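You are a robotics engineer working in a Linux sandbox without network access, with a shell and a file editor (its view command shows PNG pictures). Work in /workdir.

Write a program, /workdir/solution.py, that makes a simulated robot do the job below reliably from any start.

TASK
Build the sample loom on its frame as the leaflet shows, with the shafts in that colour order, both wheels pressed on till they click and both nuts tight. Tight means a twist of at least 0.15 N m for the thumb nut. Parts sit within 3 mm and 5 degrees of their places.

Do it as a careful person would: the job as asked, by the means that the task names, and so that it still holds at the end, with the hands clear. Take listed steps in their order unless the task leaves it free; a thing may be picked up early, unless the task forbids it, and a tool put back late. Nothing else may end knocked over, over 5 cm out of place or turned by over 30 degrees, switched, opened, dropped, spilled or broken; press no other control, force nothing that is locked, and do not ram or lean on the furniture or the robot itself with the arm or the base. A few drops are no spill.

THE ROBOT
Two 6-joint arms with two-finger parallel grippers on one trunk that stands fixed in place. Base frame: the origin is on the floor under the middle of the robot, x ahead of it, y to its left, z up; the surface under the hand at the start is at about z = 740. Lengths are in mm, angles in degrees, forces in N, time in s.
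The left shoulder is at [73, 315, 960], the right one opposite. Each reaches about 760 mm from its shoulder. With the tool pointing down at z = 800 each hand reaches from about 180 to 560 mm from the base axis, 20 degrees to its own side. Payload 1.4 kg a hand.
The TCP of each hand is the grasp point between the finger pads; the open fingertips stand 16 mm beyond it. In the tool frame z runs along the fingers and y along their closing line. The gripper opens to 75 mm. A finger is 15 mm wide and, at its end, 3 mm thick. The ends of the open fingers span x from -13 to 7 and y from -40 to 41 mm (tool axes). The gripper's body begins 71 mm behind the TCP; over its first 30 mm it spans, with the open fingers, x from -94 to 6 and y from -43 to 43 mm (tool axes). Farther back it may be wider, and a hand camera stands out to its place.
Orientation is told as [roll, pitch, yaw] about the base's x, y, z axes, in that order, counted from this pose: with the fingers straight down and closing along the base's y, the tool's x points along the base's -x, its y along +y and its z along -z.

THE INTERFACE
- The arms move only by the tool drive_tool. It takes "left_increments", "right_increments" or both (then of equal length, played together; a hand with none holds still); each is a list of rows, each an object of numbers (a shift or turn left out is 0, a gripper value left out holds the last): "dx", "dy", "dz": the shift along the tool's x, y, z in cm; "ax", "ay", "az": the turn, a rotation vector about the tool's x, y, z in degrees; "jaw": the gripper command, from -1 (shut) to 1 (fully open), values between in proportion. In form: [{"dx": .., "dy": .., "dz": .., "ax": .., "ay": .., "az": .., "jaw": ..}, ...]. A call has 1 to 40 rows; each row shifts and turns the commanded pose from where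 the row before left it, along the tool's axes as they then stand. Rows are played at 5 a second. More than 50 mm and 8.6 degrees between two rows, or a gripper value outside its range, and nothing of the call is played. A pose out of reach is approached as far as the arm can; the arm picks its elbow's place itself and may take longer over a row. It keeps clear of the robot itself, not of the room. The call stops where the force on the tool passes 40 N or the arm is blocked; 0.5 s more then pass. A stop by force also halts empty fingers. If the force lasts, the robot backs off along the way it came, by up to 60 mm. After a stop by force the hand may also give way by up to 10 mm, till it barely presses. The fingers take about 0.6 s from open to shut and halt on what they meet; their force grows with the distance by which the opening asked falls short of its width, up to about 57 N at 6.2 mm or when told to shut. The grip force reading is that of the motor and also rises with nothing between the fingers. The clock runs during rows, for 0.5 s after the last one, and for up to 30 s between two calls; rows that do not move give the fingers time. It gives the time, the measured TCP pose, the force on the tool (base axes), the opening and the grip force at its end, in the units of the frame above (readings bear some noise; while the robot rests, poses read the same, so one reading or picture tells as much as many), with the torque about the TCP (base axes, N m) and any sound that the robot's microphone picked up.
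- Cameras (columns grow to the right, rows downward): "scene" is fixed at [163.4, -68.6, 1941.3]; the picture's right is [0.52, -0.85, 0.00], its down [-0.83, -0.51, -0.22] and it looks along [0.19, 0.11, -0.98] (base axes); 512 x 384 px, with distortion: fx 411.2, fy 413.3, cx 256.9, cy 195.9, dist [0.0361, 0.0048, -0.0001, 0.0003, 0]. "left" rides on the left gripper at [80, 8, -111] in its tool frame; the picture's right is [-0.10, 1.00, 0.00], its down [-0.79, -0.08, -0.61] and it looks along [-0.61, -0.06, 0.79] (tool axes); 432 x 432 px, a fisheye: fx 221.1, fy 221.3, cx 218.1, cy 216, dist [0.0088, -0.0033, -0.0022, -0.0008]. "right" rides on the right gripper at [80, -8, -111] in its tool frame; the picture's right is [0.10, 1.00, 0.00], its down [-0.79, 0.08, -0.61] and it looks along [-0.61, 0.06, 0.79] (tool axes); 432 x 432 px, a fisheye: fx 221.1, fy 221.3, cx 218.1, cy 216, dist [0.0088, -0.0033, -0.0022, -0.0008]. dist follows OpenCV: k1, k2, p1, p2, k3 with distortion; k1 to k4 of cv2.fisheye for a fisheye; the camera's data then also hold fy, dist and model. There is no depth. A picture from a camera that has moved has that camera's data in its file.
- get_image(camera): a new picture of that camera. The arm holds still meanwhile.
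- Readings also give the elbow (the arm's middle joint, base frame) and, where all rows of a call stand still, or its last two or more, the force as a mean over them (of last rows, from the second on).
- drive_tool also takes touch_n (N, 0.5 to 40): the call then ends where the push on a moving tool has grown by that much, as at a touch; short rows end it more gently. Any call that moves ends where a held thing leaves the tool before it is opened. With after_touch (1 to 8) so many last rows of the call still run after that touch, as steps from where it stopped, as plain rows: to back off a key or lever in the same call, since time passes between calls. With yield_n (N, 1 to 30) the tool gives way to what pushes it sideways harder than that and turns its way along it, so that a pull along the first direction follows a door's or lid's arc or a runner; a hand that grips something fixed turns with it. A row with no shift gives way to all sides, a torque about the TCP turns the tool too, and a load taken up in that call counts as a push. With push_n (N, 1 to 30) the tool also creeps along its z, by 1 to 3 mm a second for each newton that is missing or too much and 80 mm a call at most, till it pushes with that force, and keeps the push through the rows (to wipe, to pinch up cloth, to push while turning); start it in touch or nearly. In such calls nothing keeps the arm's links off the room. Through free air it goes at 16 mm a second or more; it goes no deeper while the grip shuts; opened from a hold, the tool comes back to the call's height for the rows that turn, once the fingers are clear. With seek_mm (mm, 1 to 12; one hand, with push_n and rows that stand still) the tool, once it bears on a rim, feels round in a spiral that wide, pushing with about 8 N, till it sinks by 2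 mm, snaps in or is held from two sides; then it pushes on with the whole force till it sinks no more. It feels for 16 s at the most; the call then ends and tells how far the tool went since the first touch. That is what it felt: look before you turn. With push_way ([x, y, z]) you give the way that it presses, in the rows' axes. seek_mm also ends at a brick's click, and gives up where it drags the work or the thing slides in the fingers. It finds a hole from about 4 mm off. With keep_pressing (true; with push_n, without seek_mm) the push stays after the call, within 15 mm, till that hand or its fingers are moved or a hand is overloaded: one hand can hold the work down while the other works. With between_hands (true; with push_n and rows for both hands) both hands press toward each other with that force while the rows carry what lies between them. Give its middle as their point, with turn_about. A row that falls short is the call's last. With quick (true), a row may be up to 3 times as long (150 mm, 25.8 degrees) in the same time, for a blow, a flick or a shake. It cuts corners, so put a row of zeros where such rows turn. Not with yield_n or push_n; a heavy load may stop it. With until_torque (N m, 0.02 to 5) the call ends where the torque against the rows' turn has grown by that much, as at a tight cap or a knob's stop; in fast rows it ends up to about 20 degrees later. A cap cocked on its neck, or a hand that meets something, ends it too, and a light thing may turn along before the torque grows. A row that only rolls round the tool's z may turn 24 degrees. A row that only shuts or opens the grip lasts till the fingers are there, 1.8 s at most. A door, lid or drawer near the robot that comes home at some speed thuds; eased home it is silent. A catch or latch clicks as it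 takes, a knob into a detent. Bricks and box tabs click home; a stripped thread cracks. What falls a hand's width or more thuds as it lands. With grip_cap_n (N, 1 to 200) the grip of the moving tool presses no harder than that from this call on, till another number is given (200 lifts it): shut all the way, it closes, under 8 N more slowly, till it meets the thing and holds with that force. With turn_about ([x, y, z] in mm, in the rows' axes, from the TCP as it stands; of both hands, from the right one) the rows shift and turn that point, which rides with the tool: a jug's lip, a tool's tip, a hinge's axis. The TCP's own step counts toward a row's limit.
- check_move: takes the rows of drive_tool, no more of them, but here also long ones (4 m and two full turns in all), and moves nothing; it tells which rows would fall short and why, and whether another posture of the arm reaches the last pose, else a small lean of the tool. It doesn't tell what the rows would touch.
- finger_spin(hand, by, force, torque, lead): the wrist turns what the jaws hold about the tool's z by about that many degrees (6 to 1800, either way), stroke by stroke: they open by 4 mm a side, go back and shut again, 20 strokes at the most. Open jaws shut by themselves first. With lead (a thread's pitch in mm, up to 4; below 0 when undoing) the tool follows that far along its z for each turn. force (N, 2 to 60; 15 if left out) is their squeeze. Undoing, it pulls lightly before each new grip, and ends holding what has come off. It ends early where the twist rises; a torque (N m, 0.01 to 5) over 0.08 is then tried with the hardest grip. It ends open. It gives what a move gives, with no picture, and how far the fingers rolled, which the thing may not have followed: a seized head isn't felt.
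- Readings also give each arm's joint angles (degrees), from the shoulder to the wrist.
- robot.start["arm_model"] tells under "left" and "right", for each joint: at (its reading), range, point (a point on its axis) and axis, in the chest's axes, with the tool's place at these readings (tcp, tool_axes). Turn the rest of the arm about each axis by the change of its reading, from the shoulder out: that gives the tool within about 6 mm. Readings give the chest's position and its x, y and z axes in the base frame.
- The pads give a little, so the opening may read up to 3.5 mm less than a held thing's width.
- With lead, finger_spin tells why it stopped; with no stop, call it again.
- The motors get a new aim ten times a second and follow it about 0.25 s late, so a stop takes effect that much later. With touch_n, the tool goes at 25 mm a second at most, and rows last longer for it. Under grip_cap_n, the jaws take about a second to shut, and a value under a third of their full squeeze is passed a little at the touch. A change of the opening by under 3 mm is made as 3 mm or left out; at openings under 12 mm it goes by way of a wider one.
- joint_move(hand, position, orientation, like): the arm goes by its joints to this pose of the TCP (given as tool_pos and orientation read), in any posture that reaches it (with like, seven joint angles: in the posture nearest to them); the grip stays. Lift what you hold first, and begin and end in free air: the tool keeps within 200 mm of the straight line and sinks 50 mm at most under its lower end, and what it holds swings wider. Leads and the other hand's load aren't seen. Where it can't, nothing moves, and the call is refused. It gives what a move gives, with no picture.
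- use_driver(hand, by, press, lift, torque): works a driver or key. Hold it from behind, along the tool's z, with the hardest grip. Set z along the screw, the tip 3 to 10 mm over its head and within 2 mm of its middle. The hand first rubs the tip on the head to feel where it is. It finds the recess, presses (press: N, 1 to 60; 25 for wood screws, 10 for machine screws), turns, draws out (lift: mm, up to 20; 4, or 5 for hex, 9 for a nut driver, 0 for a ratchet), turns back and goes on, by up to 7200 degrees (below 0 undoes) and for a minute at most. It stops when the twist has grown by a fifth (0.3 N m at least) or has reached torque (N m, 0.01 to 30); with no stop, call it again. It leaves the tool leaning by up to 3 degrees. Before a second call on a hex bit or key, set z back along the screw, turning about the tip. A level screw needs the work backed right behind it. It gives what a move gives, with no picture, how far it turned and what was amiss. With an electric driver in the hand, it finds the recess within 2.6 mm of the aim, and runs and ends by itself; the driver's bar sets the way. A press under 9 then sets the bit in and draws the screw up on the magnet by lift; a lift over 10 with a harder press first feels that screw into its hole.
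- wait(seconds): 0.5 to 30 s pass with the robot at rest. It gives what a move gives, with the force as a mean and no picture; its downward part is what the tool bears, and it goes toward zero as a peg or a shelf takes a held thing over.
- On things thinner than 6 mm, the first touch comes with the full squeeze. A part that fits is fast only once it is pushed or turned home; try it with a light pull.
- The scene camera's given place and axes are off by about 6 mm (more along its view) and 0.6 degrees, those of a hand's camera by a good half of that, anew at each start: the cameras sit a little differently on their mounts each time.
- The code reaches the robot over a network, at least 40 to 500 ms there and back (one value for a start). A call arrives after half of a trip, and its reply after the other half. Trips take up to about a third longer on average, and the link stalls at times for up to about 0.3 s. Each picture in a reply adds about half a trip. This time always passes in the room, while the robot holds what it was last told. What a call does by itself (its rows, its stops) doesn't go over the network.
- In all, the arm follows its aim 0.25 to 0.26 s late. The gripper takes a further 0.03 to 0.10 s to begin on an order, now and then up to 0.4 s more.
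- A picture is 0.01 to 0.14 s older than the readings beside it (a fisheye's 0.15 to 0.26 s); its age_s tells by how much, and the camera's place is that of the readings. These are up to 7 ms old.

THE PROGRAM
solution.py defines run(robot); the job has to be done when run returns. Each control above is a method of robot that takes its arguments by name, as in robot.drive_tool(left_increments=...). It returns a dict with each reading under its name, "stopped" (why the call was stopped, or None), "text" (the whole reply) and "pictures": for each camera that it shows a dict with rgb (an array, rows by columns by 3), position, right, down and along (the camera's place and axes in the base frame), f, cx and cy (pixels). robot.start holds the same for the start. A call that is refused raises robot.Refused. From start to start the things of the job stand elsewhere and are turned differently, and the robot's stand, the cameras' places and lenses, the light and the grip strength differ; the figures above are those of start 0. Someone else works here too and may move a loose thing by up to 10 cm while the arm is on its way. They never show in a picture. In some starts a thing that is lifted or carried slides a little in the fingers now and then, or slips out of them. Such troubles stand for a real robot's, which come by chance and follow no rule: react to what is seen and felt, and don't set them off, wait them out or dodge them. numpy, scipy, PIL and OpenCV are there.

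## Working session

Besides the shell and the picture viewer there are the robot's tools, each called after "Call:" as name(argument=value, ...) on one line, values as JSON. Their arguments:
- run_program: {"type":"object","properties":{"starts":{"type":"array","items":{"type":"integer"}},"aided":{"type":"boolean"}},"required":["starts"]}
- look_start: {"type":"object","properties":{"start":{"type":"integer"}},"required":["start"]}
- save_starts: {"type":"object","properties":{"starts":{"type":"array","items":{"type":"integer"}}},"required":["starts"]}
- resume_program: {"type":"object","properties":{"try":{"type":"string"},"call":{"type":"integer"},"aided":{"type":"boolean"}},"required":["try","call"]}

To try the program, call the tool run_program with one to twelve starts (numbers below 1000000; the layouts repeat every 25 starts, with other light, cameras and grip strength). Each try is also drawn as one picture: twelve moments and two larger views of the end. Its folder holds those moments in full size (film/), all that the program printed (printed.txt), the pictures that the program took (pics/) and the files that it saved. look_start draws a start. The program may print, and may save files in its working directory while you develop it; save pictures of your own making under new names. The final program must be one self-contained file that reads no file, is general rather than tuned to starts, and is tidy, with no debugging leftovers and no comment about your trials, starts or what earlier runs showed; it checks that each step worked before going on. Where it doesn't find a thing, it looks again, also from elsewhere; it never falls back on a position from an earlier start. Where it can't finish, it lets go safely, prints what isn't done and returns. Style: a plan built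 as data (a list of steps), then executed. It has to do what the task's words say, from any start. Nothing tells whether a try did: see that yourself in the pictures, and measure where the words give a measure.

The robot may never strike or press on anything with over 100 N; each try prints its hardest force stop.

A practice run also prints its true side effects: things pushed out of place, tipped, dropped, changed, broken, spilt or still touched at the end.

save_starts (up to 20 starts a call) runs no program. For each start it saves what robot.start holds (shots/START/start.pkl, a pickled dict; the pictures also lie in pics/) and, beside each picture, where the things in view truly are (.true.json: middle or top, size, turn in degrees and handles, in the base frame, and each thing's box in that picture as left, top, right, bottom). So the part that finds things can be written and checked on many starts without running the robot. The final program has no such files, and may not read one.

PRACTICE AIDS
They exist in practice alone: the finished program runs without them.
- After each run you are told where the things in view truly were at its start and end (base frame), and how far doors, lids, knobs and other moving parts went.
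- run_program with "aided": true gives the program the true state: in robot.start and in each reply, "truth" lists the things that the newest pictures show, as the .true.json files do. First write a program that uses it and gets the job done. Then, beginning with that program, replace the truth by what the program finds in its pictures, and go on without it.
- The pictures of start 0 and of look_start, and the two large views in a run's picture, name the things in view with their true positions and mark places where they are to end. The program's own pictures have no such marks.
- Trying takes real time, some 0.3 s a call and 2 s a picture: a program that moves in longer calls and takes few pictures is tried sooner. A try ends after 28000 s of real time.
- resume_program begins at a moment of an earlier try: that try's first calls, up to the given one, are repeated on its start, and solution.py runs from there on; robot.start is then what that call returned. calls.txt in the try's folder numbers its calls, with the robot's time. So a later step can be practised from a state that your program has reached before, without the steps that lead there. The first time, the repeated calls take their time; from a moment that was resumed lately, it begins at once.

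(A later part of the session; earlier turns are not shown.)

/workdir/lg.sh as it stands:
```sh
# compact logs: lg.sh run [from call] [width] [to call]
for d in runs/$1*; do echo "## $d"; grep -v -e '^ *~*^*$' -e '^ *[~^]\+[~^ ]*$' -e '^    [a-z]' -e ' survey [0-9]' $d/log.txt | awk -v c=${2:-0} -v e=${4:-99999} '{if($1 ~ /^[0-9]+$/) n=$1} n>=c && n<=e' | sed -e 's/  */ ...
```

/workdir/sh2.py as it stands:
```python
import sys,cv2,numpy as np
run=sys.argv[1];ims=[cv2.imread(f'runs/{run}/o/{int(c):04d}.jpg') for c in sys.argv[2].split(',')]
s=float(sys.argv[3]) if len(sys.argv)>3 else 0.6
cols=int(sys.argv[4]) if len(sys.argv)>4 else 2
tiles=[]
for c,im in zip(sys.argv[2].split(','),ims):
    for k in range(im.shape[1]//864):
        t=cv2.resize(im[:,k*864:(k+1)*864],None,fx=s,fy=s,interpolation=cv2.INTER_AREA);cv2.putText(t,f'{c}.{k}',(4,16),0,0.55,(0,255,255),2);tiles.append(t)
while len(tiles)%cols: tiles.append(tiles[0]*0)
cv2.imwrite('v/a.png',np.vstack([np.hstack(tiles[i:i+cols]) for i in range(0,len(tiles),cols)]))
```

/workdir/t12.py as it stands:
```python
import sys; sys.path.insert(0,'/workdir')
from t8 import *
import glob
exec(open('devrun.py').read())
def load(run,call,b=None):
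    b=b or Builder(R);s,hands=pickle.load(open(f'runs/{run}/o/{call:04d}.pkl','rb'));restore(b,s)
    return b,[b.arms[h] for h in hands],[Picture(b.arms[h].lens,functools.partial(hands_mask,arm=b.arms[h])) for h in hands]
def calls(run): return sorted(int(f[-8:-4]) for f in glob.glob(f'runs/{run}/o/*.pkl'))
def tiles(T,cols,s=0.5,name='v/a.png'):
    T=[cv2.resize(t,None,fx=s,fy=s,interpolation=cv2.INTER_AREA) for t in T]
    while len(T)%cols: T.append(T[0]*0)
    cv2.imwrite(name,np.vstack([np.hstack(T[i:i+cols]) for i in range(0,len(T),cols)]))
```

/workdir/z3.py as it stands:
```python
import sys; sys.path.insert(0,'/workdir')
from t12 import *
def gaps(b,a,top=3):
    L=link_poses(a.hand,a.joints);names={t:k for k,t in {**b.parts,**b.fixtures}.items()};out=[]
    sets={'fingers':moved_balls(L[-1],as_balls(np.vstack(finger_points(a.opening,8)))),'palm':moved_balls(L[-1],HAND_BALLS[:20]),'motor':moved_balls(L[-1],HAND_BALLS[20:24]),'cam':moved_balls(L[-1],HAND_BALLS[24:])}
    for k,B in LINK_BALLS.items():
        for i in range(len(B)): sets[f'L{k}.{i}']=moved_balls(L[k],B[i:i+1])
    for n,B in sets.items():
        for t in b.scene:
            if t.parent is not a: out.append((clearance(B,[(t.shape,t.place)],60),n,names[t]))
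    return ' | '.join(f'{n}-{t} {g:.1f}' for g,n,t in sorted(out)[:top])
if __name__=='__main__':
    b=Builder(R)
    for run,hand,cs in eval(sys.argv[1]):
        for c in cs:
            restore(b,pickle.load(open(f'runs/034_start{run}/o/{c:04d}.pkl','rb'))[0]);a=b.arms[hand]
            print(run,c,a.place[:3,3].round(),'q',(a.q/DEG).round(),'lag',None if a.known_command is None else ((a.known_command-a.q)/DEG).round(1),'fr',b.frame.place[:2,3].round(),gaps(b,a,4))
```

```bash
cd /workdir && sh lg.sh 034_start66 300 170 345 | head -32; sh lg.sh 034_start66 815 170 846 | head -20;  sh lg.sh 034_start56 285 170 320 | head -24; grep -n "back beam\|thud" runs/034_start66/log.txt | head; cat runs/034_start66/printed.txt | head
```

```text
## runs/034_start66
 301 604s look wheel 1 share 0.70 seen 45 WIDE
 302 609s closing [0.1 -0.3 0.3 0.1 -0.2 -0.1] [-0 -0 0.3 -0.1 0.1 0.2]
 303 615s pinch 51.00 16.60
 >> drive_tool heard: snap
 304 616s pinch 49.60 27.90
 304 616s pinch 49.60 27.90
=== back beam call 306 t 619 real 1287 cpu 92
 306 619s chain right c=4.3 p=[0 -42 19] z=[0 0 -1] y=[1 0 0] | left c=3.1 p=[-4 -3 9] z=[1 0.2 0 ] y=[0 0 -1] |
 311 632s look beam 1 share 0.93 seen 49 
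 314 637s look beam 1 share 0.92 seen 46 
 315 642s closing [-0.2 1 0.6 0.2 -0.1 -0.1] [0.1 -0.1 0 0.1 0.1 0 ]
 319 647s look beam 1 share 0.81 seen 29 
 319 647s chain right c=0.0 p=[-0 -42 18] z=[-0 0 -1] y=[1 -0 -0] |
 323 658s TROUBLE something held up the right arm
 326 660s look beam 1 share 0.84 seen 21 
 326 660s chain right c=0.0 p=[-0 -42 18] z=[-0 0 -1] y=[1 -0 -0] | left c=3.2 p=[-4 -3 9] z=[1 0.2 0 ] y=[0 0 -1] |
 >> jump right [-2.1 2 0.3]
 330 672s look beam 1 share 0.79 seen 33 
 >> jump left [3 -1.7 1.4]
 335 679s look beam 2 share 0.90 seen 96 
 337 681s look beam 1 share 0.96 seen 60 
 340 686s look beam 1 share 0.91 seen 64 
 341 691s closing [-0.6 0.2 0.2 0.1 0.2 -0 ] [0.1 0.3 -0.7 0.6 -0.1 -0.2]
## runs/034_start66
 820 1596s look top 2 share 0.81 seen 272 
 820 1596s seated? [[1.4 -0.6 0 ] [1.5 -0.6 0 ]] [0.2 0.1] 272.17 0.81
=== right nut call 820 t 1596 real 3099 cpu 168
 824 1602s look nut 1 share 0.72 seen 36 WIDE
 824 1602s chain right c=5.6 p=[-5 5 20] z=[0.4 -0.4 -0.8] y=[0.7 0.7 0 ] |
 829 1622s TROUBLE something held up the right arm
 >> jump right [0 0.4 0 ]
 833 1631s look nut 1 share 0.78 seen 30 
 833 1631s chain right c=6.8 p=[-5 5 20] z=[0.4 -0.4 -0.8] y=[0.7 0.7 0 ] |
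 837 1646s look nut 1 share 0.92 seen 59 
 840 1651s look nut 1 share 0.85 seen 52 
 841 1657s closing [-0.2 -0.9 1.1 0.4 -0.1 -0.1] [0 0.1 -0.6 0.4 0.1 -0 ]
 845 1662s look nut 1 share 0.76 seen 35 
 845 1662s chain right c=0.0 p=[-6 6 18] z=[0.4 -0.4 -0.8] y=[0.7 0.7 0 ] |
 >> jump right [0.1 -0.6 -0.2]
## runs/034_start56
 290 569s look beam 1 share 0.65 seen 47 WIDE
 293 574s look beam 1 share 0.77 seen 46 
 294 578s closing [0.4 0.9 0.8 -0.2 0.1 -0.1] [0 -0.2 0.1 0 -0 0 ]
 298 583s look beam 1 share 0.79 seen 21 WIDE
 298 583s chain right c=0.0 p=[-0 -38 16] z=[0 0.1 -1 ] y=[1 0 0] | left c=3.1 p=[4 -3 9] z=[-1 0.2 0 ] y=[0 0 1] |
 >> jump right [-2.3 1.6 0.8]
 302 593s look beam 1 share 0.73 seen 22 WIDE
 >> drive_tool left hand out of reach, approached as far as the arm can: row 8 (row 8: the arm would meet the other arm; short by 17.0 mm and 3.0 degrees)
 305 610s TROUBLE the left arm was stopped: out of reach
 308 612s look beam 1 share 0.74 seen 25 WIDE
 308 612s chain right c=0.0 p=[-0 -35 16] z=[0 0 -1] y=[1 0 0] | left c=3.5 p=[4 -3 9] z=[-1 0.2 0 ] y=[0 0 1] |
 >> jump left [0.3 0.1 0.2]
 316 627s look beam 1 share 0.79 seen 21 
 >> jump left [0.1 0.4 -0.3]
132:=== back beam call 306 t 619 real 1287 cpu 92 joi 12/17/11 dri 149/817/534 wai 61/129/74 get 84/195/0
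437:   >> drive_tool heard: thud
UNDONE {'left nut': 'the left hand does not hold it', 'left beater arm': 'not begun', 'right beater arm': 'not begun', 'reed': 'not begun', 'beater cap': 'not begun'}
```

```bash
cd /workdir && sh lg.sh 034_start71 485 170 650 | grep -v ">> jump" | head -90
```

```text
## runs/034_start71
 490 1009s look post 1 share 0.68 seen 82 WIDE
 493 1014s look post 1 share 0.67 seen 75 WIDE
 494 1019s closing [-0.7 -1.7 0 0.2 -0.1 0.1] [-0.1 0.1 -0.2 0.2 -0.3 -0 ]
 498 1024s look post 1 share 0.67 seen 48 WIDE
 498 1024s chain left c=0.0 p=[1 0 128] z=[0.7 -0 -0.7] y=[0 1 -0] |
 506 1037s look post 1 share 0.70 seen 53 WIDE
 512 1049s look post 2 share 0.55 seen 125 WIDE
 512 1049s at [[-0.4 0.1] [-0.4 0.3]] [27.9 28.1]
 513 1054s entered [[0.2 -0 0 ] [0.2 -0.1 0 ]] [16.4 16.5]
 514 1056s glided [[4.4 -0.1 0 ] [4.4 -0.2 0 ]] [13.9 15 ]
 515 1062s worked 3.00 [[3 0.3 0 ] [3 0.4 0 ]] [15 15.5]
 516 1068s worked 4.00 [[2.7 0.3 0 ] [2.7 0.5 0 ]] [15 15.4]
 519 1069s look post 2 share 0.55 seen 121 WIDE
 519 1069s at [[-0.3 -0.1] [-0.3 0.2]] [16.6 15.9]
 525 1078s look post 2 share 0.56 seen 126 WIDE
 525 1078s at [[-0.7 -0.2] [-0.7 -0.2]] [28.1 28 ]
 526 1083s entered [[-1.1 -0.6 0 ] [-1.1 -0.6 0 ]] [16.3 16.3]
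 527 1085s glided [[5.9 1.1 0 ] [5.9 1.1 0 ]] [14 15.4]
 528 1091s worked 3.00 [[4.2 1.1 0 ] [4.2 1.4 0 ]] [15.4 16.2]
 529 1096s worked 4.00 [[2.6 0.7 0 ] [2.6 0.9 0 ]] [15.1 15.7]
 532 1098s look post 2 share 0.54 seen 121 WIDE
 532 1098s at [[-0.2 -0.1] [-0.2 0.3]] [16.1 15.6]
 534 1102s TROUBLE it would not go in
 537 1105s look post 1 share 0.68 seen 54 WIDE
 537 1105s chain left c=0.0 p=[3 0 129] z=[0.7 -0 -0.7] y=[0 1 -0] |
 542 1113s look post 1 share 0.76 seen 48 WIDE
 549 1125s look post 2 share 0.65 seen 139 WIDE
 549 1125s at [[-0.6 0 ] [-0.6 0.2]] [27.4 27.6]
 550 1130s entered [[-1.1 -0.4 0 ] [-1.1 -0.8 0 ]] [20.5 20.7]
 551 1136s worked 2.00 [[-0.3 1.4 0 ] [-0.3 1.4 0 ]] [20 19.9]
 554 1143s entered [[0.3 0.3 0 ] [0.3 0.2 0 ]] [20.8 21 ]
 555 1149s worked 2.50 [[-0.1 1 0 ] [-0.1 0.9 0 ]] [20.3 20.3]
 558 1156s entered [[-0.2 0.7 0 ] [-0.2 0.7 0 ]] [20.9 21.2]
 559 1162s worked 3.00 [[-0.8 1.3 0 ] [-0.8 1.4 0 ]] [20.2 20.2]
 562 1168s entered [[-0.1 0.7 0 ] [-0.1 0.5 0 ]] [21.1 21.2]
 563 1174s worked 3.50 [[-1.2 1.2 0 ] [-1.2 1.3 0 ]] [20.2 20.2]
 569 1182s look post 2 share 0.65 seen 150 WIDE
 569 1182s at [[-0.5 0.7] [-0.5 0.6]] [30 29.9]
 570 1187s entered [[-0.5 0.3 0 ] [-0.5 0.4 0 ]] [20.3 20.5]
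 571 1193s worked 2.00 [[-0.8 1.2 0 ] [-0.8 1.2 0 ]] [20 20.2]
 574 1200s entered [[0.1 -0.1 0 ] [0.1 0 0 ]] [20.6 21 ]
 575 1205s worked 2.50 [[-0.4 1.1 0 ] [-0.4 1.1 0 ]] [20.3 20.4]
 578 1212s entered [[0 0.1 0 ] [0 0.1 0 ]] [20.7 20.9]
 579 1218s worked 3.00 [[-0.4 1.1 0 ] [-0.4 1.4 0 ]] [20 20.2]
 582 1225s entered [[0.6 -0.2 0 ] [0.6 0.1 0 ]] [20.8 21.1]
 583 1231s worked 3.50 [[-0.6 1.3 0 ] [-0.6 1.5 0 ]] [20.2 20.4]
 585 1234s TROUBLE it would not go in
 588 1236s look post 1 share 0.69 seen 47 WIDE
 588 1236s chain left c=0.0 p=[3 0 123] z=[0.7 -0 -0.7] y=[0 1 -0] | right c=1.4 p=[33 0 92] z=[-1 0 -0] y=[0 1 0] | left c=2.2 p=[-5 0 131] z=[0.8 0 -0.6] y=[0 1 0] |
 >> stopped drive_tool stopped in row 15 (left hand): the held thing left the tool; the commanded pose is now the measured one
 590 1245s TROUBLE it slipped out of the left hand
 597 1260s moved? frame 0.52
 597 1260s moved? tray 0.31
 597 1260s found post 0.50 [513.5 -118.6 986.9] [5.9 -46.2 -61.7]
 601 1290s moved? frame 0.68
 601 1290s found post 0.32 [513.6 -118.6 986.7] [5.9 -46.2 -61.7]
 604 1308s found post 0.34 [513.6 -118.6 986.6] [5.9 -46.2 -61.7]
 608 1335s TROUBLE something held up the right arm
 611 1346s TROUBLE something held up the left arm
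 616 1354s found post 0.29 [513.7 -118.6 986.6] [5.9 -46.2 -61.7]
 621 1367s found post 0.26 [513.7 -118.6 986.5] [5.9 -46.2 -61.7]
 624 1378s moved? tray 0.29
 624 1378s found post 0.37 [513.7 -118.6 986.6] [5.9 -46.2 -61.7]
 630 1402s found post 0.43 [513.7 -118.5 986.8] [5.9 -46.2 -61.7]
 635 1444s found post 0.19 [513.7 -118.5 986.9] [5.9 -46.2 -61.7]
 641 1484s found post 0.41 [513.7 -118.4 987 ] [5.8 -46.2 -61.7]
 644 1516s found post 0.48 [513.7 -118.4 987.1] [5.8 -46.2 -61.7]
 644 1516s TROUBLE did not find it
 647 1550s found post 0.42 [513.7 -118.4 987.2] [5.8 -46.2 -61.7]
```

```bash
cd /workdir && python3 sh2.py 034_start71 512,519,549,588,597,601 0.5 3
```

```text
(no output)
```

View /workdir/v/a.png

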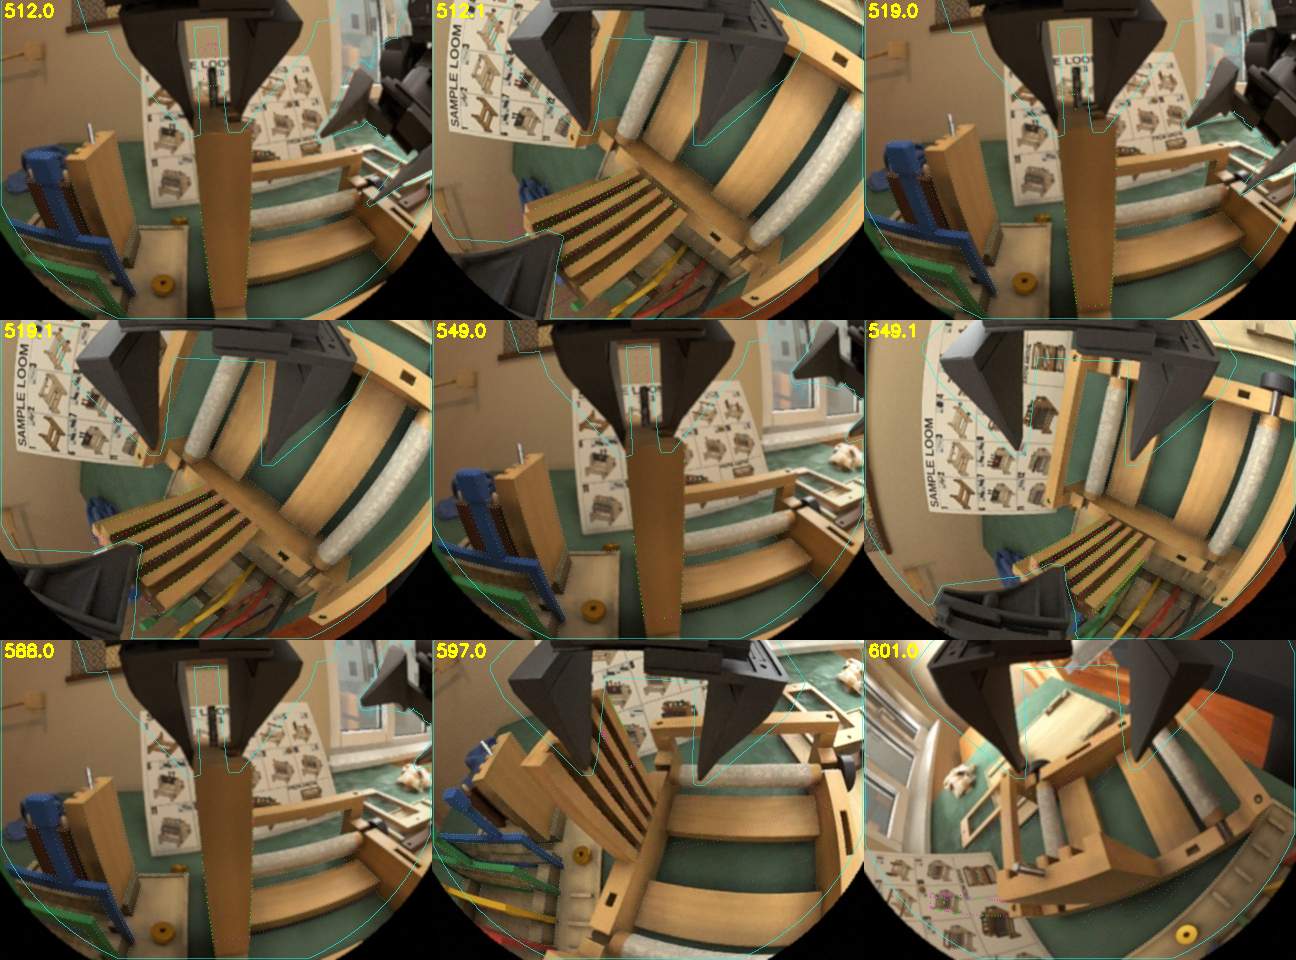

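```bash
cd /workdir && python3 sh2.py 034_start66 326,$(python3 - <<'E'
import glob
c=sorted(int(f[-8:-4]) for f in glob.glob('runs/034_start66/o/*.jpg'))
print(','.join(str(min(c,key=lambda x:abs(x-t))) for t in (372,820,824,833,837)))
E
) 0.5 3; sh lg.sh 034_start66 345 170 380 | tail -12
```

```text
 364 731s look beam 2 share 0.94 seen 140 
 364 731s at [[0.3 0.3] [0.1 0.3]] [21 20.7]
 365 736s entered [[0.4 0.4 0 ] [0.1 0.4 0 ]] [7.3 10.2]
 366 742s worked 2.00 [[0.5 -0.1 0 ] [-1.4 -0.1 0 ]] [2.5 0.2]
 367 743s glided [[1.2 -0.8 0 ] [-0.1 -0.8 0 ]] [-0.6 0.2]
 370 744s look beam 2 share 0.97 seen 123 
 370 744s at [[0.8 -0.5] [0.8 -0.5]] [-0.3 0.1]
 376 751s look beam 2 share 0.77 seen 168 
 376 751s seated? [[2 1.3 0 ] [2.3 1.3 0 ]] [2.1 2.1] 168.29 0.77
=== front beam call 376 t 751 real 1555 cpu 102
 376 751s chain right c=5.7 p=[0 2 19] z=[0 0 -1] y=[1 -0 0] |
 >> jump left [-2 -0.5 -1.3]
```

View /workdir/v/a.png

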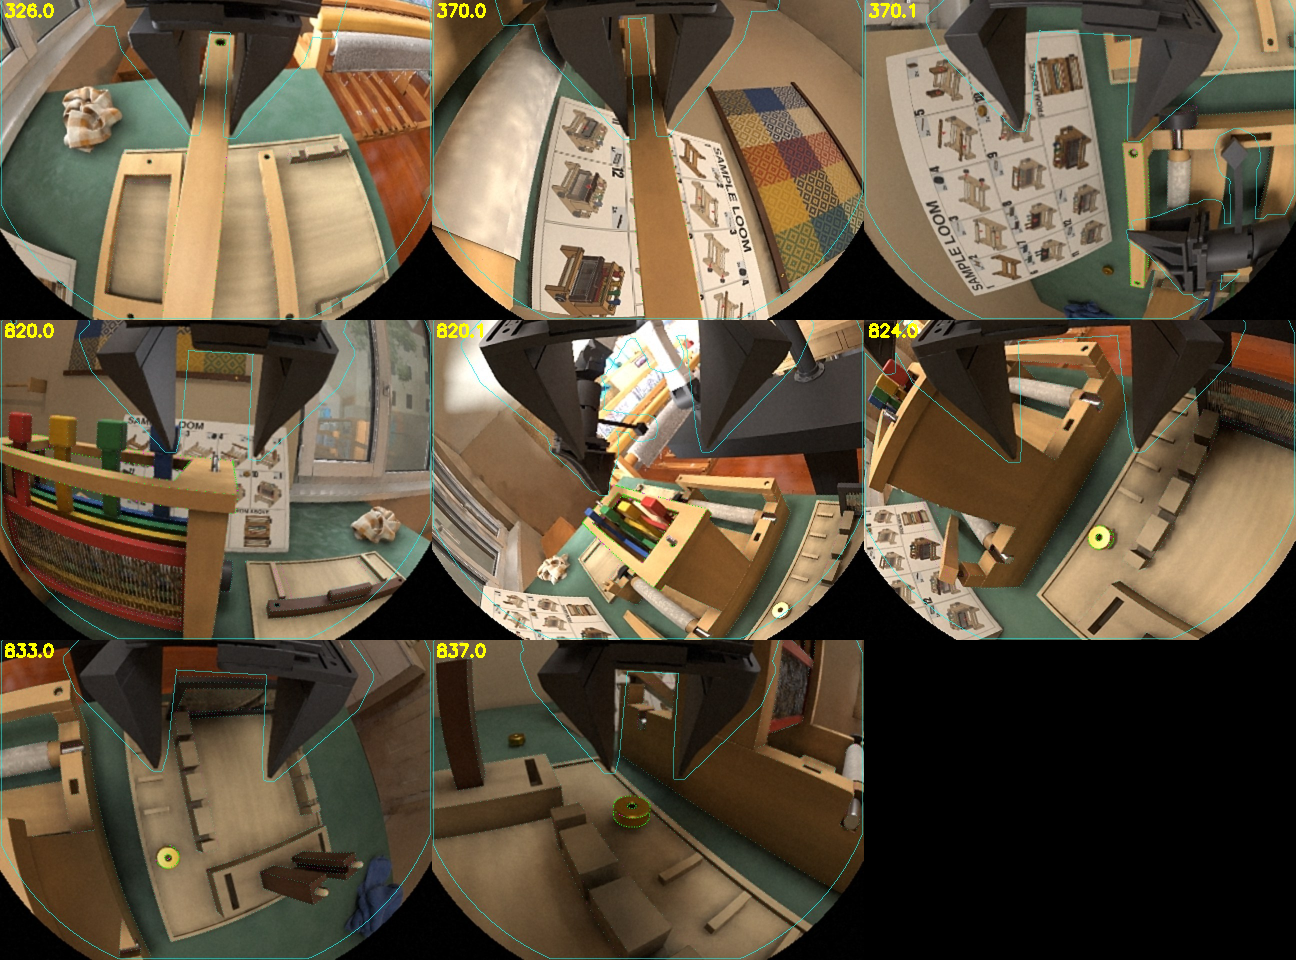

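```bash
cd /workdir && python3 z3.py "[(66,'left',[370,376])]"; python3 sh2.py 034_start66 $(python3 - <<'E'
import glob
c=sorted(int(f[-8:-4]) for f in glob.glob('runs/034_start66/o/*.jpg'))
print(','.join(str(x) for x in c if x==376 or 395<x<408))
E
) 0.5 3; for r in 52 56 58 60 64 66 67 71 73; do echo $r $(awk '/^=== back beam/{p=1} /^=== front beam/{p=0} p' runs/034_start$r/log.txt | grep "chain" | tail -1 | cut -c1-90) $(awk '/^=== back beam/{p=1} /^=== front beam/{p=0} p' runs/034_start$r/log.txt | grep "seated" | head -1| sed 's/  */ /g'); done
```

```text
66 370 [ 562. -180.  844.] q [ 51.  83.  55. -46. 152.  90.] lag [ 0.1  1.  -0.9 -1.6  0.6 -0.1] fr [ 415. -172.] fingers-back roller 6.0 | cam-frame 6.9 | L3.1-frame 7.7 | L3.0-front roller 11.2
66 376 [ 544. -176.  852.] q [ 53.  79.  62. -51. 155.  90.] lag [ 1.3 -0.5  1.5 -1.5  0.5  0.1] fr [ 415. -173.] fingers-back beam -4.7 | L3.0-front roller 10.7 | L3.1-frame 12.7 | cam-frame 14.6
52 427 839s chain right c=0.0 p=[ 4. 2. 10.] z=[-1. -0. -0.] y=[ 0. -0. -1.] | 391 764s seated? [[ 1.7 -0.8 0. ] [ 1.4 -0.8 0. ]] [1.8 2.4] 172.31 0.34
56 336 667s chain left c=0.0 p=[ 3. -4. 9.] z=[-1. 0.2 -0. ] y=[-0. -0. 1.] | 370 728s seated? [[0.8 0. 0. ] [0.1 0. 0. ]] [-0.2 0.4] 148.76 0.84
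58 369 771s chain left c=0.0 p=[5. 0. 9.] z=[-1. 0. -0.] y=[-0. -0. 1.] | 397 819s seated? [[0.6 0. 0. ] [1.1 0. 0. ]] [-0. -0.7] 117.57 0.94
60 320 682s chain right c=0.0 p=[ 0. -47. 20.] z=[ 0. 0.3 -0.9] y=[ 1. -0. -0.] | 348 727s seated? [[ 0.7 -0. 0. ] [ 0.8 -0. 0. ]] [-0.2 -0.1] 183.13 0.90
64 340 726s chain left c=0.0 p=[-3. 4. 9.] z=[ 1. -0. 0.] y=[-0. -0. 1.] | 365 773s seated? [[0.1 0.3 0. ] [1.4 0.3 0. ]] [ 0.1 -0.5] 120.28 0.90
66 347 697s chain left c=0.0 p=[-3. -3. 9.] z=[ 1. 0.2 -0. ] y=[-0. 0. -1.] | 376 751s seated? [[2. 1.3 0. ] [2.3 1.3 0. ]] [2.1 2.1] 168.29 0.77
67 373 857s chain left c=0.0 p=[5. 2. 9.] z=[-1. -0.2 -0. ] y=[ 0. -0. -1.] | 399 915s seated? [[ 1.1 -0.9 0. ] [ 1. -0.7 0. ]] [11.6 3. ] 111.03 0.93
71 416 872s chain left c=0.0 p=[-11. -4. 9.] z=[1. 0.2 0. ] y=[ 0. -0. -1.] | 383 794s seated? [[ 0.3 -0.4 0. ] [-0.3 -0.2 0. ]] [ 1.7 11.7] 172.41 0.84
73 436 959s chain right c=14.2 p=[ 9. -6. 9.] z=[-0.9 0.3 0. ] y=[0. 0. 1.] | 347 696s seated? [[2. 0.5 0. ] [1.7 0.7 0. ]] [0.8 7.6] 159.51 0.88
```

View /workdir/v/a.png

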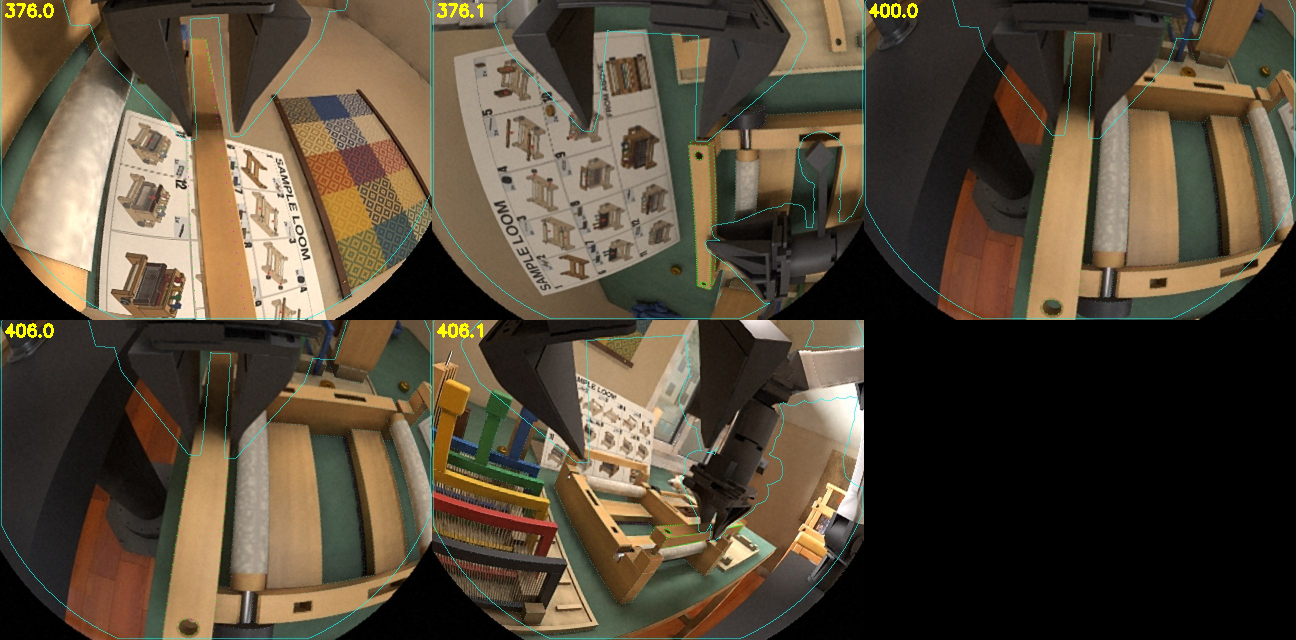

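```bash
cd /workdir && sh lg.sh 034_start61 128 170 235 | grep -v ">> jump" | head -50; python3 sh2.py 034_start61 $(python3 - <<'E'
import glob
c=sorted(int(f[-8:-4]) for f in glob.glob('runs/034_start61/o/*.jpg'))
print(','.join(str(x) for x in c if 140<x<185))
E
) 0.5 3
```

```text
## runs/034_start61
 131 270s look roller 2 share 0.81 seen 117 
 131 270s seated? [[0 -0.6 0 ] [2.1 -0.6 0 ]] [0.3 -1.5] 117.83 0.81
=== front wheel call 131 t 270 real 585 cpu 41
 131 270s chain right c=2.6 p=[-0 -5 3] z=[0 0.5 -0.9] y=[-1 0 -0] | left c=0.5 p=[3 0 -18] z=[-0.2 0 1 ] y=[0 1 0] | right c=3.2 p=[1 -0 5] z=[-0.3 0 -1 ] y=[1 0 -0.3] |
 139 303s look wheel 1 share 0.61 seen 21 WIDE
 142 309s look wheel 1 share 0.53 seen 15 WIDE
 143 314s closing [-0 1.2 1.9 0.1 -0.1 -0 ] [0 0 0.2 -0.2 0.1 0 ]
 147 320s look wheel 1 share 0.55 seen 24 WIDE
 147 320s chain right c=0.0 p=[0 -4 1] z=[-0 0.5 -0.9] y=[-1 -0 -0] | left c=0.5 p=[5 0 -17] z=[-0.5 0 0.9] y=[0 1 0] | right c=3.2 p=[0 -0 5] z=[0 0 -1] y=[1 0 0] |
 >> drive_tool heard: thud
 >> stopped drive_tool stopped in row 10 (right hand): the held thing left the tool; the commanded pose is now the measured one
 148 333s TROUBLE it slipped out of the right hand
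 >> joint_move heard: thud
 154 342s look wheel 1 share 0.12 seen 35 WIDE
 157 347s found wheel 0.39 [376.2 27 937.7] [16.4 40.9 -43.7]
 163 362s found wheel 0.30 [376.2 27 937.7] [16.4 40.9 -43.7]
 172 384s found wheel 0.29 [376.2 27 937.6] [16.4 40.9 -43.7]
 177 396s found wheel 0.36 [376.2 27 937.5] [16.4 40.9 -43.7]
 181 411s found wheel 0.15 [376.2 27 937.6] [16.4 40.9 -43.7]
 188 434s found wheel 0.36 [376.1 27 937.7] [16.4 40.9 -43.7]
 192 448s found wheel 0.56 [349 212.3 765.7] [62.1 -73.2 60.9]
 198 464s look wheel 1 share 0.11 seen 26 WIDE
 198 464s TROUBLE did not find it
 202 472s look wheel 1 share 0.14 seen 48 WIDE
 208 487s found wheel 0.44 [376.1 26.9 938.2] [16.4 40.9 -43.7]
 212 500s found wheel 0.46 [376 26.9 938.2] [16.4 40.8 -43.7]
 216 508s found wheel 0.34 [376 26.9 938.3] [16.4 40.8 -43.7]
 220 522s found wheel 0.44 [376 26.9 938.3] [16.4 40.8 -43.7]
 224 539s found wheel 0.43 [376 26.9 938.3] [16.4 40.8 -43.7]
 228 557s found wheel 0.46 [376 27 938.3] [16.4 40.8 -43.7]
 232 569s found wheel 0.00 [376 27 938.3] [16.4 40.8 -43.7]
 232 569s TROUBLE did not find it
 235 581s look wheel 1 share 0.10 seen 23 WIDE
```

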